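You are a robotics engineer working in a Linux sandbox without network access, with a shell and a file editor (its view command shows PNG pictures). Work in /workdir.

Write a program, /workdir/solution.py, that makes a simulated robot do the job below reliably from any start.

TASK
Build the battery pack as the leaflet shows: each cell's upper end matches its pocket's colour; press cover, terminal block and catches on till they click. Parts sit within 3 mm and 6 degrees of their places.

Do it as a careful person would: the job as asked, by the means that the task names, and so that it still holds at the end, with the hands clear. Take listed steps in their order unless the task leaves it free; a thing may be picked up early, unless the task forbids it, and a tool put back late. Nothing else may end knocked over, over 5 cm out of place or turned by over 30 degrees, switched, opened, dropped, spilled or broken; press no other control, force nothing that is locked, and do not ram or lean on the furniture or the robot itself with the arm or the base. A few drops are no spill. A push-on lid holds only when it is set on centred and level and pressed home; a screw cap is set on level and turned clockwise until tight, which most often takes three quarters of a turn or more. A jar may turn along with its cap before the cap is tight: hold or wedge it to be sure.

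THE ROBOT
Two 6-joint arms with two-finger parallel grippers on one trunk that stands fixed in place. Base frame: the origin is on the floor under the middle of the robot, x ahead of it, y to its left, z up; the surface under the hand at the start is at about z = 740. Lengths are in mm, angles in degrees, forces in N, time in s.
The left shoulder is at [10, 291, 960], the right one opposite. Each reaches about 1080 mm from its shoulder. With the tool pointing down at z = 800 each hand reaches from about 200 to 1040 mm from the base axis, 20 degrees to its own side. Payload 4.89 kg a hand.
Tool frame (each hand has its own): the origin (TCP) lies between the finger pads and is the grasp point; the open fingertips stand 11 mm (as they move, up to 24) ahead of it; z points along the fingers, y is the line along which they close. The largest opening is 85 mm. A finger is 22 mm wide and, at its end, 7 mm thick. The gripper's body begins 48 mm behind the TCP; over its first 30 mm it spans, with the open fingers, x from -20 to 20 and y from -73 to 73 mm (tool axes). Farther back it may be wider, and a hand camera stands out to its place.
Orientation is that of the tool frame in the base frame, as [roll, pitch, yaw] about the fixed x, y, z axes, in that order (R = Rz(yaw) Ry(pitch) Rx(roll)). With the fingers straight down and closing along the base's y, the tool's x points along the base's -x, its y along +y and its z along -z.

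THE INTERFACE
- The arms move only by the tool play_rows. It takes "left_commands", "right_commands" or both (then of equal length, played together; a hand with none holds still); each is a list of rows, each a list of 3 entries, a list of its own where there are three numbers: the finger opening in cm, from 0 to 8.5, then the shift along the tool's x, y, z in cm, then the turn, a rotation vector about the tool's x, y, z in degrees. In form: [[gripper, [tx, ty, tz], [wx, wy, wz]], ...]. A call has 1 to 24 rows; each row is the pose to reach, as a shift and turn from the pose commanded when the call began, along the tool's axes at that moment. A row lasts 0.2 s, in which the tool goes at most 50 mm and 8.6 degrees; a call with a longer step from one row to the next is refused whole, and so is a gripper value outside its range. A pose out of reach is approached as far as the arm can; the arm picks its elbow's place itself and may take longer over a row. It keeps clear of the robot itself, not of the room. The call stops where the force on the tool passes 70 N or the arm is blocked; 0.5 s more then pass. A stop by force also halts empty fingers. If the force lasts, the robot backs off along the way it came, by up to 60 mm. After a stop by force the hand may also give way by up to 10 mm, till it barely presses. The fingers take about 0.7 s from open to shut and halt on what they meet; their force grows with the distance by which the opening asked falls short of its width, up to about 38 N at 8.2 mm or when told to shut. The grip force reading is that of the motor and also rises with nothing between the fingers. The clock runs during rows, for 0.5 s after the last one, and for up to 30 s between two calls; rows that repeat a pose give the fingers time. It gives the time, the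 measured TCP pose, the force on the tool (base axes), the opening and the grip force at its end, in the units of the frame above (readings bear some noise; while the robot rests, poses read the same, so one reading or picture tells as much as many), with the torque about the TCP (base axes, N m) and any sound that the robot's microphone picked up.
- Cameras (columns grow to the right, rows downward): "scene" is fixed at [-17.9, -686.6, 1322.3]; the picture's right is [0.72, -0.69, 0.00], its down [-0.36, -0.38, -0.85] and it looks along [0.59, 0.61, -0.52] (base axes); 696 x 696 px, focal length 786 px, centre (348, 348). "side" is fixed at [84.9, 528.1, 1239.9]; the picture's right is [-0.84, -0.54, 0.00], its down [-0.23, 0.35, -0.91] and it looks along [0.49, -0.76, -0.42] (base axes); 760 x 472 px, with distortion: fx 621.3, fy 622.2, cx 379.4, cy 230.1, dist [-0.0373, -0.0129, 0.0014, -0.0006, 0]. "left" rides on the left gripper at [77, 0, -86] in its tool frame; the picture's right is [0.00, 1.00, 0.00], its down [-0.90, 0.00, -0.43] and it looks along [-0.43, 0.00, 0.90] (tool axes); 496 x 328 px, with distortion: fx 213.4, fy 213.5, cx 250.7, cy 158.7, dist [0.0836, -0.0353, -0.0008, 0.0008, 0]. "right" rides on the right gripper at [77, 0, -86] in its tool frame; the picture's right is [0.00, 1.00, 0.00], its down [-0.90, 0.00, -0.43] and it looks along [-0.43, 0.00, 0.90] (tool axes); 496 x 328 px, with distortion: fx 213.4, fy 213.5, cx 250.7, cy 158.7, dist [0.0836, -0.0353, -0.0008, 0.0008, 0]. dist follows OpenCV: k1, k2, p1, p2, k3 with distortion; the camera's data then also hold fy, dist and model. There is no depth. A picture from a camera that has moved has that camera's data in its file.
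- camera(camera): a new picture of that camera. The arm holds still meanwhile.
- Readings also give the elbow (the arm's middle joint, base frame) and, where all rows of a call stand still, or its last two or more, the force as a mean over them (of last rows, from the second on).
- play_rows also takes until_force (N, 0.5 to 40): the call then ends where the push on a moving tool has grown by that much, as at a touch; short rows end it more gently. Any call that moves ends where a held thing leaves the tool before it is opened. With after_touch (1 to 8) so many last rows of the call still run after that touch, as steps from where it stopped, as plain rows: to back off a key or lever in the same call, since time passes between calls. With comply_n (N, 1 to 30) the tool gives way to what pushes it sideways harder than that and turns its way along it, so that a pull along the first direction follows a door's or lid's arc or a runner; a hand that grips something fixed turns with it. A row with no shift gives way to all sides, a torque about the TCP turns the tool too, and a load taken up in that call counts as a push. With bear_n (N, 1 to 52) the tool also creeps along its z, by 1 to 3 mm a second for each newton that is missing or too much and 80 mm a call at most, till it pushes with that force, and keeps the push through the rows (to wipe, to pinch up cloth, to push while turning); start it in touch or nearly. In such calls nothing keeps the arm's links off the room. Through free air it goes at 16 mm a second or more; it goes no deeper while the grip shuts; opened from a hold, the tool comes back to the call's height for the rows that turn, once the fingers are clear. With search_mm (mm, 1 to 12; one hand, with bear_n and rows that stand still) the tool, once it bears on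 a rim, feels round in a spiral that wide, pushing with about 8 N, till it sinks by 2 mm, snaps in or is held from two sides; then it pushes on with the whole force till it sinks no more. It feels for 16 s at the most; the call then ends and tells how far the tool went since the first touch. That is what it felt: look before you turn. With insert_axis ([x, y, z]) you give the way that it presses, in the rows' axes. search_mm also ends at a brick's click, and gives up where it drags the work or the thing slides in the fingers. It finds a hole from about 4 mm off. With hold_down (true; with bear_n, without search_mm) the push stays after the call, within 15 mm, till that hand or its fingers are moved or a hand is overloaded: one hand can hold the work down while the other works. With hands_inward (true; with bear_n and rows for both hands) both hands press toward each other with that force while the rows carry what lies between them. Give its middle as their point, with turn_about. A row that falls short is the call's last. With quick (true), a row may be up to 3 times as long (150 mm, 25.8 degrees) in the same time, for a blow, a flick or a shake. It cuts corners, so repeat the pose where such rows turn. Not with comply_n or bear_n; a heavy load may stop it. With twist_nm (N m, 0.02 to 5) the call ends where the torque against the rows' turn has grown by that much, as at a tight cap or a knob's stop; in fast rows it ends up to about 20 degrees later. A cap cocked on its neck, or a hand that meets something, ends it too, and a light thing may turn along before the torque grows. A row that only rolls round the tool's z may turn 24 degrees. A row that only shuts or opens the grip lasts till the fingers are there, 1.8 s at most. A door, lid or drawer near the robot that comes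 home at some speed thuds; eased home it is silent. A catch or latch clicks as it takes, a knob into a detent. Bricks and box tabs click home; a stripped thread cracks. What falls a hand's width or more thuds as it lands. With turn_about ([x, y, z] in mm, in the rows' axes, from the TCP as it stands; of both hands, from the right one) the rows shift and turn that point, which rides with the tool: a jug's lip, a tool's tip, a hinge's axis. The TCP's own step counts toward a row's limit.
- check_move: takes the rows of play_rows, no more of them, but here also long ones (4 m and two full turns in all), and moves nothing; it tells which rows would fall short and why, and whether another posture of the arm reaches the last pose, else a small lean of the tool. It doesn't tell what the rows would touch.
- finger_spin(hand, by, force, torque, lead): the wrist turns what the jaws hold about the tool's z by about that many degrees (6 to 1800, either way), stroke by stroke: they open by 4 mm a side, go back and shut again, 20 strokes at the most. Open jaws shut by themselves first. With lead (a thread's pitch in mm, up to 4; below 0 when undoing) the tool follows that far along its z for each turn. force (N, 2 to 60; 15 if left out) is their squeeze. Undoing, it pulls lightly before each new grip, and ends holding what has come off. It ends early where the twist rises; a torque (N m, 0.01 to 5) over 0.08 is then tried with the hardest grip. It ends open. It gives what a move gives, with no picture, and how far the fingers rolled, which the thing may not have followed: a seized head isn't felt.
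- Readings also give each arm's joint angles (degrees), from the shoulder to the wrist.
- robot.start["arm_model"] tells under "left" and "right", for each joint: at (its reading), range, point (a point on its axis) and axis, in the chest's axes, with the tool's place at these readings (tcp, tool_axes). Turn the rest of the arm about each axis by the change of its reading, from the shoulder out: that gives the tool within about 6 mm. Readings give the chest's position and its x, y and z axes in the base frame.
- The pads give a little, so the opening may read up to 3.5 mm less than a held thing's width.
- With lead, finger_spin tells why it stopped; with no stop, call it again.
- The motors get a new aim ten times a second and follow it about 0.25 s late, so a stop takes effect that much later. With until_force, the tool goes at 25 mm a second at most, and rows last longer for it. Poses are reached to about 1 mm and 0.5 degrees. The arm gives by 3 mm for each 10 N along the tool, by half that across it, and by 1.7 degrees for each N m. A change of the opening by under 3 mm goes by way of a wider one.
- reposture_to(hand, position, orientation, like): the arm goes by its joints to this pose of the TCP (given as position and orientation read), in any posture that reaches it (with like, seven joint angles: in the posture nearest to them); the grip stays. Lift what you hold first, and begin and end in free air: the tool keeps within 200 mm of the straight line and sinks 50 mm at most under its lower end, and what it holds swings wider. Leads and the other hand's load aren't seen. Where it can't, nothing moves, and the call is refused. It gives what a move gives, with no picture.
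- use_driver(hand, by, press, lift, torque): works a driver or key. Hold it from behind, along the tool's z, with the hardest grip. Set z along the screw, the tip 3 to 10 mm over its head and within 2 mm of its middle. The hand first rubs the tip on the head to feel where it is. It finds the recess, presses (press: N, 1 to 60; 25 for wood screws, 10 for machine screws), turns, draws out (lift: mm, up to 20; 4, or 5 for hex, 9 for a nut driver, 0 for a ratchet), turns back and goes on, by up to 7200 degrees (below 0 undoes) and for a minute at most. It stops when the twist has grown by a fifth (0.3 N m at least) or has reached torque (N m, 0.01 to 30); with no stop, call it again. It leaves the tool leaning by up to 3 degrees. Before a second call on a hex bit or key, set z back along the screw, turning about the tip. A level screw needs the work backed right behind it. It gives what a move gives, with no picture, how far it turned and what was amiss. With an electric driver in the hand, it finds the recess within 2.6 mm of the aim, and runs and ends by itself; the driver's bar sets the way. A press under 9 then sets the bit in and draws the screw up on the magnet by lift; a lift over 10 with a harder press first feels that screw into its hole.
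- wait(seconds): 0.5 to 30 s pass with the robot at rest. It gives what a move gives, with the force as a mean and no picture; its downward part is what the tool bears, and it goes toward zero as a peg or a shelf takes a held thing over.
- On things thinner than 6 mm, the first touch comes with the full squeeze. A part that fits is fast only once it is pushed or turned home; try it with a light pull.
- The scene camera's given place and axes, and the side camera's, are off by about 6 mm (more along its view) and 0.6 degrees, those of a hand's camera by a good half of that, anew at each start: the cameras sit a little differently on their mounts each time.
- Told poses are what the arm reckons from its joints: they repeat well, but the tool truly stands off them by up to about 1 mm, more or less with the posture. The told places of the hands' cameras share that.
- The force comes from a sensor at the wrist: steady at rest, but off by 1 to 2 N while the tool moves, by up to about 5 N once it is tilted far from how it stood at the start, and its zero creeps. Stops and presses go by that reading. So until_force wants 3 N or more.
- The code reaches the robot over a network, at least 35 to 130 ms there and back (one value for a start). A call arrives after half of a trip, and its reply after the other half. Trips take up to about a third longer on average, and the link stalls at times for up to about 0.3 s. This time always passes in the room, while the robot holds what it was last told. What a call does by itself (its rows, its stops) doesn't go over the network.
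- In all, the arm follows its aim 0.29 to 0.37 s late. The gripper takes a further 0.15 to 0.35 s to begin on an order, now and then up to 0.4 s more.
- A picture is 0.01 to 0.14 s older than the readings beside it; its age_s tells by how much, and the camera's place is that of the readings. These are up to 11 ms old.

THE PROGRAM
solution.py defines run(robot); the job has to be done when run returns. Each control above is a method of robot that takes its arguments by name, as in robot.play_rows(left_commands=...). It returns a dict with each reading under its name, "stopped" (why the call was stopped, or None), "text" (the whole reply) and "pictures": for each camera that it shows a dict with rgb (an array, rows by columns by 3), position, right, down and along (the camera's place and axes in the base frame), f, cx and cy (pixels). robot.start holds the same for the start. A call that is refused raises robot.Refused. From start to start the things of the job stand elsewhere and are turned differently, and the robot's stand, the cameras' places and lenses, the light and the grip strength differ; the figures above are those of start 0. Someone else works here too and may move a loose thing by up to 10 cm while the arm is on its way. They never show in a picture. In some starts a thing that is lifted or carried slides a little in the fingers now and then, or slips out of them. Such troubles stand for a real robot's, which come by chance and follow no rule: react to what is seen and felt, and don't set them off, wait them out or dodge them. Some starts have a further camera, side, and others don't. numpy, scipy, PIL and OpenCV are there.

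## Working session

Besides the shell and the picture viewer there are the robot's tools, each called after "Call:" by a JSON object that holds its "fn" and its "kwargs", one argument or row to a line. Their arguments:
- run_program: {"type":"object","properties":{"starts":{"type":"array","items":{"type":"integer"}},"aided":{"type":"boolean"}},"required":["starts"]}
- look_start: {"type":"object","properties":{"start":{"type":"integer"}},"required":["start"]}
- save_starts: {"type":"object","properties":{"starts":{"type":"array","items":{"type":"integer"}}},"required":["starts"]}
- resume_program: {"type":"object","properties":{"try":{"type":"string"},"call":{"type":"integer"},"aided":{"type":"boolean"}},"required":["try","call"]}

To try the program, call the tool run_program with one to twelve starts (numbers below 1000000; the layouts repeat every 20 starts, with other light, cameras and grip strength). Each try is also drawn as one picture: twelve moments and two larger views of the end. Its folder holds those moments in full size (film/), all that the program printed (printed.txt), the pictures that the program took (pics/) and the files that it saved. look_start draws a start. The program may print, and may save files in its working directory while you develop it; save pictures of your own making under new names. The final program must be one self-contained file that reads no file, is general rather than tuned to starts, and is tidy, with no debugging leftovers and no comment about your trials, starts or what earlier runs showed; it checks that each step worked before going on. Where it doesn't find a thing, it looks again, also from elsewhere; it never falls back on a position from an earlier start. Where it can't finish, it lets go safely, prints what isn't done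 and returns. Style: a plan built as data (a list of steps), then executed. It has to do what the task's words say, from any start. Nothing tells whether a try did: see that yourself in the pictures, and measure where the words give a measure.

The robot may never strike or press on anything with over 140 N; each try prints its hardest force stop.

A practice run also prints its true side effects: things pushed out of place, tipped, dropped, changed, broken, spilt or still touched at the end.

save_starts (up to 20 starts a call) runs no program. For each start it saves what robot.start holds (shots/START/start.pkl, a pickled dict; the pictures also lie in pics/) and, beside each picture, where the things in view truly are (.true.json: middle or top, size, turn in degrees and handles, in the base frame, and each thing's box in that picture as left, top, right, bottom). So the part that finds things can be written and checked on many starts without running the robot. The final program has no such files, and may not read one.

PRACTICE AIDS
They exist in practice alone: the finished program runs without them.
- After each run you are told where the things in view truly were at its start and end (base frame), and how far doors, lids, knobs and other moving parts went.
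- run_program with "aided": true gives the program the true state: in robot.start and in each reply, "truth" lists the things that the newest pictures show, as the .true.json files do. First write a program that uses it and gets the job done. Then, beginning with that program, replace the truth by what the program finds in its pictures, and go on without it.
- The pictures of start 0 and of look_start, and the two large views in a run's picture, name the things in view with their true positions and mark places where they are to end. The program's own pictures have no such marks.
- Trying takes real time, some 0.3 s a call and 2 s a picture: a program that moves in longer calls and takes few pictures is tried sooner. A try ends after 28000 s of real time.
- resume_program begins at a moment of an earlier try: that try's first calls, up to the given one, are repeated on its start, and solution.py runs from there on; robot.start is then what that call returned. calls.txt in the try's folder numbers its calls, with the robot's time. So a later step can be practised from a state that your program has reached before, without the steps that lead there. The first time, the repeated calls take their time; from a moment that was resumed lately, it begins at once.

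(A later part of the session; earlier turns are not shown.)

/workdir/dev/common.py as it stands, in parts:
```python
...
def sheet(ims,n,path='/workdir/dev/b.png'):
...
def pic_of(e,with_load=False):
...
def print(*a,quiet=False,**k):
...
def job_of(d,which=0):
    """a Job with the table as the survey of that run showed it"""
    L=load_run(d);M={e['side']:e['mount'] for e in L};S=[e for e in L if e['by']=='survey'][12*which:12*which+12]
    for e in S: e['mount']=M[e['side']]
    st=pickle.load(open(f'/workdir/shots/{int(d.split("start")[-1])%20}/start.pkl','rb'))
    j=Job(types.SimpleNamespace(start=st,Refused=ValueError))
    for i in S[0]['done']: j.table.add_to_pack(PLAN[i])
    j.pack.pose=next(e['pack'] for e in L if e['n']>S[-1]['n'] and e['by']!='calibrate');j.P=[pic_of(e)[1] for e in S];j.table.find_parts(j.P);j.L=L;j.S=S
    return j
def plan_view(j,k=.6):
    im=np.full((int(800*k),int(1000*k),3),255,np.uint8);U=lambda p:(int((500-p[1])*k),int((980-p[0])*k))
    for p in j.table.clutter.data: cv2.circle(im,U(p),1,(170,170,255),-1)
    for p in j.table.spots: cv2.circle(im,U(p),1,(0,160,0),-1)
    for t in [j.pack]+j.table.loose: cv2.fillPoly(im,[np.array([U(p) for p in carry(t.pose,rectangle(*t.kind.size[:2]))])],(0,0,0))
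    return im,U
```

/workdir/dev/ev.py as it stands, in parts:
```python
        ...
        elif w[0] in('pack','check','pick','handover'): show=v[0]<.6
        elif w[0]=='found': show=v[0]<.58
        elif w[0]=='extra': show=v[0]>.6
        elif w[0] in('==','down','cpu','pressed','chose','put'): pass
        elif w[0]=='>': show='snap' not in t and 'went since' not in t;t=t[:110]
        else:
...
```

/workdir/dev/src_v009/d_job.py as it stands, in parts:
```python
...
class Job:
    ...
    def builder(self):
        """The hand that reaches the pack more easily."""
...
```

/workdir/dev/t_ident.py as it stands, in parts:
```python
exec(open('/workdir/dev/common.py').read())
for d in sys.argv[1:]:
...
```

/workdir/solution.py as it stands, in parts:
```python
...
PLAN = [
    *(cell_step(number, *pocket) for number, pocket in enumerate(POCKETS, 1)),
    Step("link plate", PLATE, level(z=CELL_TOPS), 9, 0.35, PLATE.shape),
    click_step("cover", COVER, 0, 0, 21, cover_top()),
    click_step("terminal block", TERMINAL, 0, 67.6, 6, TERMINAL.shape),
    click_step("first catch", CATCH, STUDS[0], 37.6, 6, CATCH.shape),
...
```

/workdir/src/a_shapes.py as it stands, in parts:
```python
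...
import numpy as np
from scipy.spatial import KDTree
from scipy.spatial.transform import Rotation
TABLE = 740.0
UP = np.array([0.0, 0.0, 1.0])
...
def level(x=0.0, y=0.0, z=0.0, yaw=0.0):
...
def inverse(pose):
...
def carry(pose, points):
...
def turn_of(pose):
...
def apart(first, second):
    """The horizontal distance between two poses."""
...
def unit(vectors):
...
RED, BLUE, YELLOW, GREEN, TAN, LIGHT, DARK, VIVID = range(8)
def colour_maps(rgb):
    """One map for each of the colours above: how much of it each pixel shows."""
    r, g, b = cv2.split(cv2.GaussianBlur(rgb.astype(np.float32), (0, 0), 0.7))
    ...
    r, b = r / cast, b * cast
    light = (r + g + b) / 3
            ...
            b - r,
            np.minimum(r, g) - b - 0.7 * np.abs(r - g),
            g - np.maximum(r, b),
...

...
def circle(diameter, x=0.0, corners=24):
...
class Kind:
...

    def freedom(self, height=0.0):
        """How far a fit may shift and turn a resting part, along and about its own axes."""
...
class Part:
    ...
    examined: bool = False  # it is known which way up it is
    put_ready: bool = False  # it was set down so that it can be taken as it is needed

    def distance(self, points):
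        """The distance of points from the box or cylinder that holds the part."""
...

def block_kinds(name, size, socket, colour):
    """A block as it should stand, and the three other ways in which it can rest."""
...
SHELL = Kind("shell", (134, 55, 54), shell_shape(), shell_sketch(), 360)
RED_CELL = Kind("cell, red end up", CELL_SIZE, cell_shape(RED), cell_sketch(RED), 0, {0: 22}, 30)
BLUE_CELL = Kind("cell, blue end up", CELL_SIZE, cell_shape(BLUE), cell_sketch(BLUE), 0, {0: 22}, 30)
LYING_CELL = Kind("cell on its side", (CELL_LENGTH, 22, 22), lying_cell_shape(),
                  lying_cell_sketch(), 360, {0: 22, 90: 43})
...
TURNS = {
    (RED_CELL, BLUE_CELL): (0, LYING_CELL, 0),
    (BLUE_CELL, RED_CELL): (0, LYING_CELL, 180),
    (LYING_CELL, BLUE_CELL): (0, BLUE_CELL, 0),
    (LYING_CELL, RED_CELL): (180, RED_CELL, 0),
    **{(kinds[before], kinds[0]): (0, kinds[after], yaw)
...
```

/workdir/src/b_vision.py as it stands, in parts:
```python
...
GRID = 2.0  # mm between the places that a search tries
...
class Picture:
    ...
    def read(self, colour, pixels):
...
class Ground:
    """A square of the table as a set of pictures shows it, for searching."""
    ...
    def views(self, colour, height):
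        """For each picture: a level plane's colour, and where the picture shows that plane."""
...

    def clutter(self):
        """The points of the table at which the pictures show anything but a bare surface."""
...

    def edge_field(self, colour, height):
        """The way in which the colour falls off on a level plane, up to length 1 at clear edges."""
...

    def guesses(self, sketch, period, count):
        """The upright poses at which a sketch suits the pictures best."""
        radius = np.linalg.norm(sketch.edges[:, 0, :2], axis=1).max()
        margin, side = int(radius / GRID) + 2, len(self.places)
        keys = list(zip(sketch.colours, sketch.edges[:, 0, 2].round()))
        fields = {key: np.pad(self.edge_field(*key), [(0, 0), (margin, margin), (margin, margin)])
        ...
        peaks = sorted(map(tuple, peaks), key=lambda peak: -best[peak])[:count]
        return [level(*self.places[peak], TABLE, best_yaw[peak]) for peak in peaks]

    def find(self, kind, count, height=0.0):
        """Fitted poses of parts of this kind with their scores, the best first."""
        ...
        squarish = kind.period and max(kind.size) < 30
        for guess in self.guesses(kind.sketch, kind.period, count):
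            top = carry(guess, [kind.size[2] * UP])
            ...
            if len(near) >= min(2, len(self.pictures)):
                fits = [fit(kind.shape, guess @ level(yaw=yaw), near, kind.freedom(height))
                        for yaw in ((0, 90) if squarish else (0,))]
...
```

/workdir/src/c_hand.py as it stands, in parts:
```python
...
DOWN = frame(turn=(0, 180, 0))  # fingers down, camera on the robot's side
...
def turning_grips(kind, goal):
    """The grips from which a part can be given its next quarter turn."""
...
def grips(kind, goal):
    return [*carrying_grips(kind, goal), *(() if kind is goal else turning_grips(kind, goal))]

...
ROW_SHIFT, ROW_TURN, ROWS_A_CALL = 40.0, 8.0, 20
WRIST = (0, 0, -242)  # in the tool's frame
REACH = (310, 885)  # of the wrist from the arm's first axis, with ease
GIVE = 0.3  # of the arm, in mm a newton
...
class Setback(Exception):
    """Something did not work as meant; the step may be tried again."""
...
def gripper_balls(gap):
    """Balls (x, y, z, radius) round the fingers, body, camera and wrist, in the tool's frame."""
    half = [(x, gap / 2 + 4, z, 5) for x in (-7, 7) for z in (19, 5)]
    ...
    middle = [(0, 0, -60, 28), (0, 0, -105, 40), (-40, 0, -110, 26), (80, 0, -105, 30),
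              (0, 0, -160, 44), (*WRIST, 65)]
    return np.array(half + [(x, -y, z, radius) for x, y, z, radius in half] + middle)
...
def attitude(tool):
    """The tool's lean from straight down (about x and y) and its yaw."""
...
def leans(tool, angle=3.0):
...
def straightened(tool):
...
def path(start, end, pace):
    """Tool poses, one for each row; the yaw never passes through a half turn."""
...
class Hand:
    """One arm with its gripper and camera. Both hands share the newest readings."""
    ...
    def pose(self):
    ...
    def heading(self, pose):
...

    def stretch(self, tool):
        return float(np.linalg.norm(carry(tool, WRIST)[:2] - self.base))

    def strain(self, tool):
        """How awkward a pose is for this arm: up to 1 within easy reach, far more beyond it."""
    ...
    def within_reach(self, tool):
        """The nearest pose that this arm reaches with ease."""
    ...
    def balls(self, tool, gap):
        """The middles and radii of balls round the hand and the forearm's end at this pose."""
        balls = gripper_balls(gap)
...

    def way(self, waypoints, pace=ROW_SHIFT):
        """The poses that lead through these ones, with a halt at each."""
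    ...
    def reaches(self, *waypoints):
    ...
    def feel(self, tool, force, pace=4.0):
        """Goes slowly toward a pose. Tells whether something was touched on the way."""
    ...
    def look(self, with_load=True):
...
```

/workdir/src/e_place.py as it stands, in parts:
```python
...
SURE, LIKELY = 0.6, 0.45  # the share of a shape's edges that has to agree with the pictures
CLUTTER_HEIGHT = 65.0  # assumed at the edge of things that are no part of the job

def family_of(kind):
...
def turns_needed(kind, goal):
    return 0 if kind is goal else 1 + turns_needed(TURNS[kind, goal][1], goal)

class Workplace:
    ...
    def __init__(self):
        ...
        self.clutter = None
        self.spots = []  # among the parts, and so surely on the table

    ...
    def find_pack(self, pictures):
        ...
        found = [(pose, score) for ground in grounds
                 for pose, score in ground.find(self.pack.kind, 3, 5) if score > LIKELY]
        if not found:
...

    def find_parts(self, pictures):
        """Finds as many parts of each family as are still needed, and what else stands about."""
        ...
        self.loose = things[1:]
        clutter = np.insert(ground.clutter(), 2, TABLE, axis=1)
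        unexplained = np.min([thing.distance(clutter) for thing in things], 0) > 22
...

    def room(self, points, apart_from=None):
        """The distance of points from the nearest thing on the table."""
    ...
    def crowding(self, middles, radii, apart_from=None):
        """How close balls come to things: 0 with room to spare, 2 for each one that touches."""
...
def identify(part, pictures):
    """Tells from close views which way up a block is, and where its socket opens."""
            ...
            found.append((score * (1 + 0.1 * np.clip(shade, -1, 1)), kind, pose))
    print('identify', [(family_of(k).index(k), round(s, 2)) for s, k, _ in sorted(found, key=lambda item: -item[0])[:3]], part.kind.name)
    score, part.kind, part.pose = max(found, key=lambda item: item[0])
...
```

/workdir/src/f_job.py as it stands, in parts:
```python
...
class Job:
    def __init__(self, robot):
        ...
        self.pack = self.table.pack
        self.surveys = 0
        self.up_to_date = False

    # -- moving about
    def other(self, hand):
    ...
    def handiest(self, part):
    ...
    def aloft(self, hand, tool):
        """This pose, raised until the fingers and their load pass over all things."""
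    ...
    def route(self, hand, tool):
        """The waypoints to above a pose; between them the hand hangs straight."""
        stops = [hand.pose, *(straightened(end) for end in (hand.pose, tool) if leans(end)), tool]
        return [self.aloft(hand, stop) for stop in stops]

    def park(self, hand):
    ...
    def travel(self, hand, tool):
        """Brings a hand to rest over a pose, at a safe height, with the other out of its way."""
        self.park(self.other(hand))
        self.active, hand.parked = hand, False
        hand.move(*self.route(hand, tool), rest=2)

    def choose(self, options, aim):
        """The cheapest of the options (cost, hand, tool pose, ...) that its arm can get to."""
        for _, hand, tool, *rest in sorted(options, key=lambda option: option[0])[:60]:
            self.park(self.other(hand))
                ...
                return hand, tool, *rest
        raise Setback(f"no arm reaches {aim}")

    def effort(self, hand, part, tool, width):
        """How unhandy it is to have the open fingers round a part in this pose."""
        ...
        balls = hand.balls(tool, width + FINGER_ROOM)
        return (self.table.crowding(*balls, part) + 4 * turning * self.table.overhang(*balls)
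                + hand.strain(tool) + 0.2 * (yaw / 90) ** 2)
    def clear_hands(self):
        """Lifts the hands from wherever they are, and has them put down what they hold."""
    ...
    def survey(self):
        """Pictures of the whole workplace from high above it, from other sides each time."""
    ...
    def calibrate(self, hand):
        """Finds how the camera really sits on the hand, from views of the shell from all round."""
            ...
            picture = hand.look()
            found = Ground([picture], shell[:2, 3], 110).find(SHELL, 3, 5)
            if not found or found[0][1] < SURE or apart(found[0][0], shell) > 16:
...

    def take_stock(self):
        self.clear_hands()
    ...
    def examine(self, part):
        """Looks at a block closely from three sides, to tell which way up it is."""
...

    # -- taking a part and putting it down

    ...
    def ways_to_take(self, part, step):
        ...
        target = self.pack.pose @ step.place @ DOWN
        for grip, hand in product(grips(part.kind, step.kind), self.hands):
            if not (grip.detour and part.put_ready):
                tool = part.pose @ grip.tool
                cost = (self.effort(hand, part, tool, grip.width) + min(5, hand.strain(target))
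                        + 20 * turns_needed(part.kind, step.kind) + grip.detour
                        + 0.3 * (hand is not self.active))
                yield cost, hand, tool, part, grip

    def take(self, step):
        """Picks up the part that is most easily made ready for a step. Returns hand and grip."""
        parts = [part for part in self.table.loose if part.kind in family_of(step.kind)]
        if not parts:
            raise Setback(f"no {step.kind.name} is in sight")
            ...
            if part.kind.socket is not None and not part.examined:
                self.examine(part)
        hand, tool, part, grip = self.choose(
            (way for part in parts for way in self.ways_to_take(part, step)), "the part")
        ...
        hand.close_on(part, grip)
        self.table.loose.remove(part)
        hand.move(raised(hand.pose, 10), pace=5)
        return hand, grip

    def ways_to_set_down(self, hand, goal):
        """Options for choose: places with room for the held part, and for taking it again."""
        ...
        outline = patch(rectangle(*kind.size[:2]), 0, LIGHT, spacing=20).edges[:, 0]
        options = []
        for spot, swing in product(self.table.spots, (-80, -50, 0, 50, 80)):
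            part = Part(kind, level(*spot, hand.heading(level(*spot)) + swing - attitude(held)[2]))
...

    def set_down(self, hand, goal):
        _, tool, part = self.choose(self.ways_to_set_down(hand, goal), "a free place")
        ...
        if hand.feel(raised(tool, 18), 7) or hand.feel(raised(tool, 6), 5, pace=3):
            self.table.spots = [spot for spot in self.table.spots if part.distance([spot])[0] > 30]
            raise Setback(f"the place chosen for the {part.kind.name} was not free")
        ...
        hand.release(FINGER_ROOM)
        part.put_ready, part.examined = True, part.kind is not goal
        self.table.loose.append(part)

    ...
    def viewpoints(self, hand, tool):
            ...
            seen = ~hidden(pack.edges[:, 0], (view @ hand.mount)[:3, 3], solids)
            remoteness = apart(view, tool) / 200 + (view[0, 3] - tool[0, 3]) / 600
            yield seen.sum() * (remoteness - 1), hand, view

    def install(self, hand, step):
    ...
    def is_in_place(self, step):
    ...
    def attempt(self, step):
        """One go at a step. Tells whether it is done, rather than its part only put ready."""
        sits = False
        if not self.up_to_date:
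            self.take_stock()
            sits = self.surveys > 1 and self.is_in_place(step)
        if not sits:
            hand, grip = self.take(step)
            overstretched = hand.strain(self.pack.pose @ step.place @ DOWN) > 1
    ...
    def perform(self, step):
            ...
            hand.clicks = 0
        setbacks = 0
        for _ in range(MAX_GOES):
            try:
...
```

View /workdir/dev/b.png

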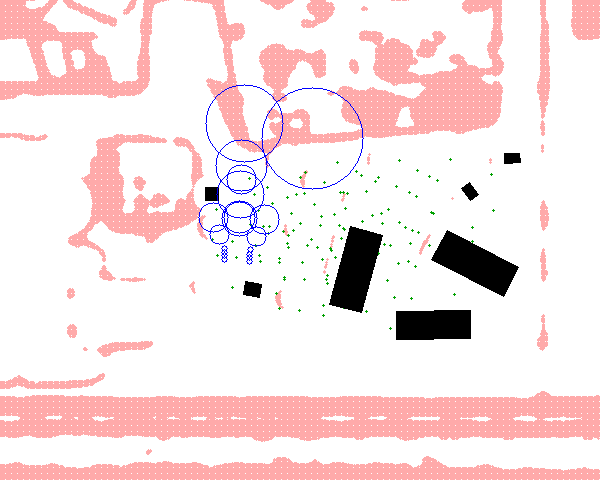

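```bash
cd /workdir && python3 - <<'EOF'
import sys;sys.path.insert(0,'dev');from ed import ed
ed('src/a_shapes.py',"            np.minimum(r, g) - b - 0.7 * np.abs(r - g),","            np.minimum(r, g) - b - 0.7 * np.abs(r - g) - 0.25 * light,",
"    put_ready: bool = False  # it was set down so that it can be taken as it is needed\n","")
ed('src/b_vision.py',('    def clutter(self):','    def edge_field'),'''    def clutter(self, known):
        """The points of the table at which stands something other than the known parts."""
        total, count = np.full(self.size, 0.01), np.full(self.size, 0.01)
        for view, seen in self.views(LIGHT, 20):
            slope = np.hypot(*np.gradient(np.log(cv2.GaussianBlur(view, (0, 0), 1).clip(0) + 20)))
            total += seen * np.clip(slope / 0.03 - 0.5, 0, 1)
            count += seen
        busy = cv2.GaussianBlur(total / count, (0, 0), 3) > 0.45
        points = np.insert(self.places[busy], 2, TABLE, axis=1)
        busy[busy.copy()] = np.min([part.distance(points) for part in known], 0) > 22
        wider_than_seams_and_shadows = ndimage.distance_transform_edt(busy, GRID) > 11
        return self.places[ndimage.binary_propagation(wider_than_seams_and_shadows, mask=busy)]

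''')
ed('src/a_shapes.py','from scipy.spatial import KDTree','from scipy import ndimage\nfrom scipy.spatial import KDTree')
ed('src/c_hand.py',"REACH = (310, 885)  # of the wrist from the arm's first axis, with ease","REACH = (225, 785)  # of the middle wrist joint from the arm's first axis, with ease",
"WRIST = (0, 0, -242)  # in the tool's frame\n","WRIST_LINKS = (242.0, 100.0, 133.0)  # from the TCP back to the forearm\n",
'''              (0, 0, -160, 44), (*WRIST, 65)]''','''              (0, 0, -160, 44)]''',
"round the fingers, body, camera and wrist,","round the fingers, body, plug and camera,",
'''        return float(np.linalg.norm(carry(tool, WRIST)[:2] - self.base))
''','''        return float(np.linalg.norm(self.wrist_joints(tool)[1][:2] - self.base))
''',
'''    def stretch(self, tool):''','''    def wrist_joints(self, tool):
        """Where the three wrist joints are at this pose, from the hand backward."""
        last = tool[:3, 3] - WRIST_LINKS[0] * tool[:3, 2]
        x, y = last[:2] - self.base
        plane = np.arctan2(y, x) + self.outward * WRIST_LINKS[2] / np.hypot(x, y)
        across = np.array([-np.sin(plane), np.cos(plane), 0])
        middle = last - WRIST_LINKS[1] * unit(np.cross(tool[:3, 2], across))
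        return last, middle, middle + WRIST_LINKS[2] * self.outward * across

    def stretch(self, tool):''',
('        """The middles and radii of balls','    def way('),'''        """The middles and radii of balls round the hand and wrist at this pose."""
        balls = gripper_balls(gap)
        return (np.vstack([carry(tool, balls[:, :3]), *self.wrist_joints(tool)]),
                np.append(balls[:, 3], (58, 58, 62)))

    def rows(self, steps):
        """The robot's rows for poses given relative to the tool. They may pass a half turn."""
        rows, turn = [], np.zeros(3)
        for step in steps:
            previous, turn = turn, turn_of(step)
            if np.linalg.norm(turn - previous) > 180:
                turn = turn - 360 * unit(turn)
            rows.append([self.opening / 10, (step[:3, 3] / 10).tolist(), turn.tolist()])
        return {self.side + "_commands": rows}

''')
ed('src/e_place.py',('        clutter = np.insert(ground.clutter()','    def room'),'''        self.clutter = KDTree(ground.clutter(things))
        self.spots = self.spots or self.free_spots(things, ground.places[::15, ::15].reshape(-1, 2))

    def free_spots(self, things, places):
        """Those of the places that lie on a bare stretch of table among or beside the things."""
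        among = np.array([(a.pose + b.pose)[:2, 3] / 2 for a, b in combinations(things, 2)])
        bare = np.minimum(self.clutter.query(among)[0] - 50, 100)
        return [level(*place, TABLE) for place in places
                if (np.linalg.norm(among - place, axis=1) < bare).any()]

''',"        self.spots = []  # among the parts, and so surely on the table","        self.spots = []  # where a part may be set down")
ed('src/f_job.py',
"        stops = [hand.pose, *(straightened(end) for end in (hand.pose, tool) if leans(end)), tool]\n        return [self.aloft(hand, stop) for stop in stops]",
"        between = [hand.within_reach(straightened(end)) for end in (hand.pose, tool) if leans(end)]\n        return [self.aloft(hand, stop) for stop in (hand.pose, *between, tool)]",
"4 * turning * self.table.overhang","15 * turning * self.table.overhang",
('            if not (grip.detour and part.put_ready):','    def take('),'''            tool = part.pose @ grip.tool
            cost = (self.effort(hand, part, tool, grip.width) + min(5, hand.strain(target))
                    + 20 * turns_needed(part.kind, step.kind) + grip.detour * (1 + self.detours)
                    + 0.3 * (hand is not self.active))
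            yield cost, hand, tool, part, grip

''',
"        self.table.loose.remove(part)\n","        self.table.loose.remove(part)\n        self.detours += grip.detour > 0\n",
"        self.surveys = 0\n","        self.surveys = 0\n        self.detours = 0  # in the present step\n",
"        setbacks = 0\n","        setbacks = self.detours = 0\n",
('        options = []\n        for spot, swing','    def set_down'),'''        builder, options = self.handiest(self.pack), []
        for spot, swing in product(self.table.spots, (-85, -60, -20, 20, 60, 85)):
            part = Part(kind, spot @ level(yaw=hand.heading(spot) + swing - attitude(held)[2]))
            room = min(50, self.table.room(carry(part.pose, outline)).min())
            if room > 15:
                options.append((self.effort(hand, part, part.pose @ held, hand.gap) + 100 / room
                                + builder.strain(spot @ DOWN) + apart(spot, hand.pose) / 400, part))
        next_grips = [grip for grip in grips(kind, goal) if not grip.detour]
        for cost, part in sorted(options, key=lambda option: option[0])[:120]:
            later = [self.effort(builder, part, part.pose @ grip.tool, grip.width)
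                     for grip in next_grips]
            yield cost + min(4, *later), hand, part.pose @ held, part

''',
"if part.distance([spot])[0] > 30]","if apart(spot, part.pose) > 50]",
"        part.put_ready, part.examined = True, part.kind is not goal\n","        part.examined = part.kind is not goal\n",
'''            self.park(self.other(hand))
            if hand.reaches(*self.route(hand, tool), tool):
                print('chose', aim, round(_, 2)''','''            self.park(self.other(hand))
            if cost < np.inf and hand.reaches(*self.route(hand, tool), tool):
                print('chose', aim, round(cost, 2)''',"for _, hand, tool, *rest in","for cost, hand, tool, *rest in")
ed('dev/common.py',"cv2.circle(im,U(p),1,(0,160,0),-1)","cv2.circle(im,U(p[:2,3]),1,(0,160,0),-1)")
ed('src/e_place.py',"round(s, 2)) for s, k, _","round(float(s), 2)) for s, k, _")
ed('dev/ev.py',"        elif w[0]=='found'","        elif w[0]=='identify': show=v[0]>0 or v[1]<.7\n        elif w[0]=='found'","and 'went since' not in t","and 'went since' not in t and 'would fall' not in t")
EOF
cat > dev/v5.py <<'EOF'
exec(open('/workdir/dev/common.py').read())
from multiprocessing import Pool
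cv2.setNumThreads(1)
def one(d):
    t0=time.time();j=job_of('/workdir/'+d);t1=time.time()
    cells=[p for p in j.table.loose if not p.kind.period];far=sorted(cells,key=lambda p:-p.pose[0,3])[:2];j.table.loose=[p for p in j.table.loose if p.kind.period or p is far[0]]
    k=.37;im,U=plan_view(j,k);o=d[5:]
    for h,c in zip(j.hands,((255,0,0),(0,140,255))):
        g=next(turning_grips(RED_CELL,BLUE_CELL));h.load=Part(LYING_CELL,inverse(g.tool)@g.outcome.pose);h.readings[h.side+'_finger_gap']=22
        W=sorted(j.ways_to_set_down(h,BLUE_CELL),key=lambda w:w[0]);o+=f' {h.side} {W[0][0]:.1f} {W[9][0]:.1f}'
        for p,r in zip(*h.balls(W[0][2],34)): cv2.circle(im,U(p),int(r*k),c,1)
    print(o,len(j.table.spots),round(t1-t0),round(time.time()-t1));return im
with Pool(2) as p: sheet(p.map(one,sys.argv[1:],1),4)
EOF
python3 dev/v5.py runs/012* runs/009_start{1,4,6,7,9,17} runs/008_start{0,2}
```

```text
012_start10 left 3.2 4.3 right 4.8 5.9 186 24 2
012_start12 left 2.8 3.3 right 3.7 4.3 200 22 2
012_start18 left 4.4 5.9 right 3.6 5.7 190 19 2
012_start5 left 3.2 3.8 right 3.2 3.8 201 19 2
009_start1 left 3.1 3.3 right 3.3 3.7 171 22 2
009_start6 left 3.0 3.5 right 3.9 4.5 202 24 2
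009_start9 left 3.2 3.6 right 3.5 4.5 198 21 2
008_start0 left 3.2 3.5 right 3.6 4.3 199 21 2
012_start11 left 4.0 4.6 right 3.0 3.4 203 24 2
012_start13 left 3.2 3.7 right 2.8 3.0 203 22 2
012_start3 left 3.6 4.1 right 2.9 4.6 183 21 2
012_start8 left 2.8 3.1 right 4.1 6.1 168 22 2
009_start4 left 3.1 3.6 right 3.5 4.7 201 23 2
009_start7 left 3.2 3.5 right 3.2 3.6 197 23 2
009_start17 left 3.4 4.1 right 2.9 3.8 183 22 2
008_start2 left 3.7 3.8 right 3.2 3.7 204 21 2
```

View /workdir/dev/b.png

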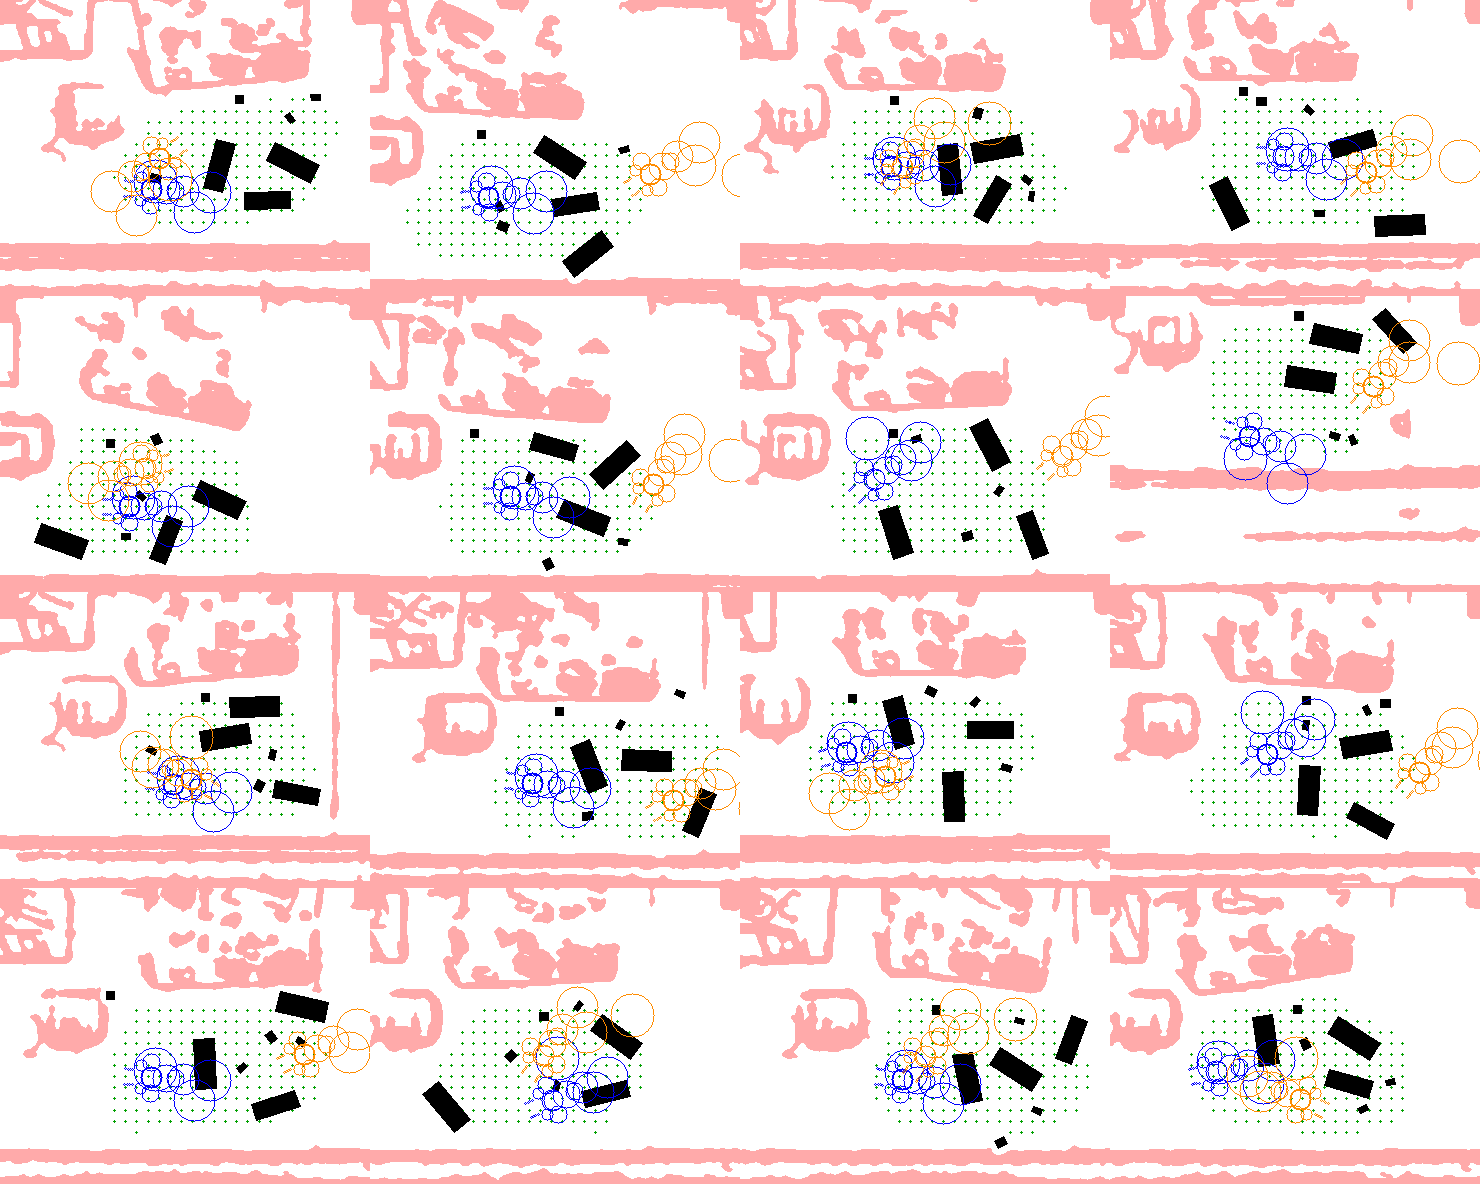

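```bash
cd /workdir && python3 - <<'EOF'
import sys;sys.path.insert(0,'dev');from ed import ed
ed('src/a_shapes.py',('    def freedom(self, height=0.0):','def block_kinds'),'''    def freedom(self, height=0.0, tilt=0.0):
        """How far a fit may shift and turn a resting part, along and about its own axes."""
        return 20, 20, height, tilt * (self is not LYING_CELL), tilt, 20 * bool(self.period)


@dataclass(eq=False)
class Part:
    kind: Kind
    pose: np.ndarray  # in the base frame; in the tool's frame while it is held
    examined: bool = False  # it is known which way up it is
    astray: bool = False  # it rests on something other than the bare table

    def distance(self, points):
        """About how far points are from the part; below zero inside it."""
        local = carry(inverse(self.pose), points)
        return np.min([(local @ planes[:, :3].T + planes[:, 3]).max(-1)
                       for planes in self.kind.shape.solids], 0)

    def overlaps(self, other):
        top = carry(self.pose, 0.9 * self.kind.size[2] * UP)
        return other.distance(top) < 3 or self.distance(carry(other.pose, 3 * UP)) < 3


''')
ed('src/b_vision.py',"GRID) > 11","GRID) > 8.5",
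'''    def guesses(self, sketch, period, count):
        """The upright poses at which a sketch suits the pictures best."""''','''    def guesses(self, sketch, period, count, floor):
        """The upright poses, this high over the table, at which a sketch suits the pictures best."""''',
"sketch.edges[:, 0, 2].round()))","sketch.edges[:, 0, 2].round() + floor))","TABLE, best_yaw[peak])","TABLE + floor, best_yaw[peak])",
"def find(self, kind, count, height=0.0):","def find(self, kind, count, floor=0.0, **freedom):",
"self.guesses(kind.sketch, kind.period, count):","self.guesses(kind.sketch, kind.period, count, floor):","kind.freedom(height))","kind.freedom(**freedom))")
ed('src/e_place.py',"ground.find(self.pack.kind, 3, 5)","ground.find(self.pack.kind, 3, height=5)",
('    def find_parts','    def free_spots'),'''    def adopt(self, found, wanted, least):
        """Notes the best of the found parts (score, part), as many of each family as are wanted."""
        for score, part in sorted(found, key=lambda item: -item[0]):
            if score > least and not any(map(part.overlaps, (self.pack, *self.loose))):
                print('stray' if part.astray else 'found' if wanted[family_of(part.kind)] else 'extra', part.kind.name, round(score, 2), part.pose[:3, 3].round(), part.pose[:2, 2].round(2), quiet=True)
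                if wanted[family_of(part.kind)]:
                    wanted[family_of(part.kind)] -= 1
                    self.loose.append(part)

    def find_parts(self, steps, pictures, look_at_pack):
        """Finds the parts for these steps, on the table or else fallen onto the pack."""
        wanted = Counter(family_of(step.kind) for step in steps)
        ground = Ground(pictures, (580, 0), 500)
        found = [(score, Part(kind, pose)) for family in wanted for kind in family
                 for pose, score in ground.find(kind, wanted[family] + 6)]
        self.loose = []
        self.adopt(found, wanted, SURE)
        if +wanted:
            near_pack = Ground(look_at_pack(), self.pack.pose[:2, 3], 110)
            found += [(score, Part(kind, pose, examined=True, astray=True))
                      for family in +wanted for kind, floor in product(family, RESTING_HEIGHTS)
                      if floor < self.pack.kind.size[2]
                      for pose, score in near_pack.find(kind, 6, floor, height=10, tilt=15)]
            self.adopt(found, wanted, LIKELY)
        things = [self.pack, *self.loose]
        self.clutter = KDTree(ground.clutter(things))
        self.spots = self.spots or self.free_spots(things, ground.places[::15, ::15].reshape(-1, 2))

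''',"CLUTTER_HEIGHT = 65.0","RESTING_HEIGHTS = (4, 15, 27, 37, 47, 66, 96)  # at which to look for a part that fell on the pack\nCLUTTER_HEIGHT = 65.0")
ed('src/f_job.py',".find(SHELL, 3, 5)",".find(SHELL, 3, height=5)",
('    def take_stock','    # -- taking a part'),'''    def look_round(self, part):
        """Slanting views of a thing from three sides, from as near as there is room."""
        hand, pictures = self.handiest(part), []
        hand.opening = min(85, 30 + max(part.kind.size))
        for yaw in (-90, 0, 90):
            views = [hand.within_reach(level(*part.pose[:3, 3], yaw) @ level(-0.7 * z, 0, z) @ DOWN)
                     for z in np.arange(30 + 1.2 * part.kind.size[2], 190, 15)]
            view = min(views, key=lambda view: view[2, 3] / 200
                       + self.table.crowding(*hand.balls(view, hand.opening)))
            if self.can_go(hand, view):
                self.travel(hand, view)
                hand.feel(view, 7)
                pictures.append(hand.look())
        if not pictures:
            raise Setback(f"no arm reaches the {part.kind.name}")
        return pictures

    def take_stock(self, step):
        """Finds everything anew. Tells whether the step's part already sits in its place."""
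        self.clear_hands()
        pictures = self.survey()
        self.table.find_pack(pictures)
        for hand in (self.active, self.other(self.active)):
            if not hand.calibrated:
                self.calibrate(hand)
        sits = self.surveys > 1 and self.is_in_place(step)
        self.table.find_parts(PLAN[PLAN.index(step) + sits:], pictures,
                              lambda: self.look_round(self.pack))
        self.up_to_date = True
        return sits

''',
('    def choose(','        raise Setback(f"no arm reaches {aim}")'),'''    def can_go(self, hand, tool):
        self.park(self.other(hand))
        return hand.reaches(*self.route(hand, tool), tool)

    def choose(self, options, aim):
        """The cheapest of the options (cost, hand, tool pose, ...) that its arm can get to."""
        for cost, hand, tool, *rest in sorted(options, key=lambda option: option[0])[:60]:
            if cost < np.inf and self.can_go(hand, tool):
                print('chose', aim, round(cost, 2), hand.side, tool[:3, 3].round(), attitude(tool).round())
                return hand, tool, *rest
''',
"        for grip, hand in product(grips(part.kind, step.kind), self.hands):","        for grip, hand in product(grips(part.kind, None if part.astray else step.kind), self.hands):",
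'''                self.examine(part)
''','''                identify(part, self.look_round(part))
''',
'''        parts = [part for part in self.table.loose if part.kind in family_of(step.kind)]
''','''        parts = ([part for part in self.table.loose if part.astray]
                 or [part for part in self.table.loose if part.kind in family_of(step.kind)])
''',
"20 * turns_needed(part.kind, step.kind)","20 * turns_needed(part.kind, step.kind)",
'''        sits = False
        if not self.up_to_date:
            self.take_stock()
            sits = self.surveys > 1 and self.is_in_place(step)
        if not sits:
''','''        if self.up_to_date or not self.take_stock(step):
''',
"(view[0, 3] - tool[0, 3]) / 600\n","(view[0, 3] - tool[0, 3]) / 600\n            remoteness += (apart(view, hand.pose) - apart(tool, hand.pose)) / 400\n",
"yield cost + min(4, *later)","yield cost + min([4, *later])")
ed('src/e_place.py',"    return 0 if kind is goal else 1 + turns_needed(TURNS[kind, goal][1], goal)","    return 1 + turns_needed(TURNS[kind, goal][1], goal) if (kind, goal) in TURNS else 0")
ed('src/c_hand.py',"*(() if kind is goal else turning_grips(kind, goal))]","*(turning_grips(kind, goal) if (kind, goal) in TURNS else ())]")
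ed('dev/common.py',"j.table.find_parts(j.P)","j.table.find_parts(PLAN[len(S[0]['done']):],j.P,lambda:[pic_of(e)[1] for e in L if e['n']>S[-1]['n'] and e['by']=='look_round'][:3])")
EOF
cat > dev/x_drop.py <<'EOF'

_DROP = dict(cell=.3, link=.7, cover=.6, terminal=.6, catch=.6)
_ST = dict(left=None, count=0)
_co, _pl = Hand.close_on, Hand.play
def _close_on(self, part, grip):
    _ST['left'] = None; _co(self, part, grip)
    if 'rng' not in _ST: _ST['rng'] = np.random.default_rng(int(_tm.time() * 1000) % 100000)
    step = len(_J[0].table.done); used = _ST.setdefault(step, 0)
    if _ST['rng'].random() < _DROP[part.kind.name.split()[0].strip(',')] * .5 ** used: _ST['left'] = int(_ST['rng'].integers(7, 26)); _ST[step] += 1
def _play(self, steps, **o):
    if self.load and _ST['left'] is not None and not o:
        if _ST['left'] < len(steps):
            k = _ST['left']; _ST['left'] = None; rows = self.rows((list(steps) + [steps[-1]] * 2)[:k + 3])
            for r in rows[self.side + '_commands'][k:]: r[0] = 6.0
            self.readings.update(self.robot.play_rows(**rows))
            print('DROP', self.load.kind.name, carry(inverse(_J[0].pack.pose), self.pose[:3, 3]).round())
            steps = [np.eye(4)] * 3
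        else: _ST['left'] -= len(steps)
    return _pl(self, steps, **o)
Hand.close_on, Hand.play = _close_on, _play
MAX_SETBACKS = 5
_P += [1] * 4
EOF
./build.sh dev && cat dev/x_drop.py >> solution.py && python3 -c "import solution" && python3 dev/v5.py runs/012_start{5,10}
```

```text
012_start5 left 3.2 3.9 right 3.1 3.7 201 23 3
012_start10 left 3.5 4.6 right 5.1 6.7 184 25 2
```

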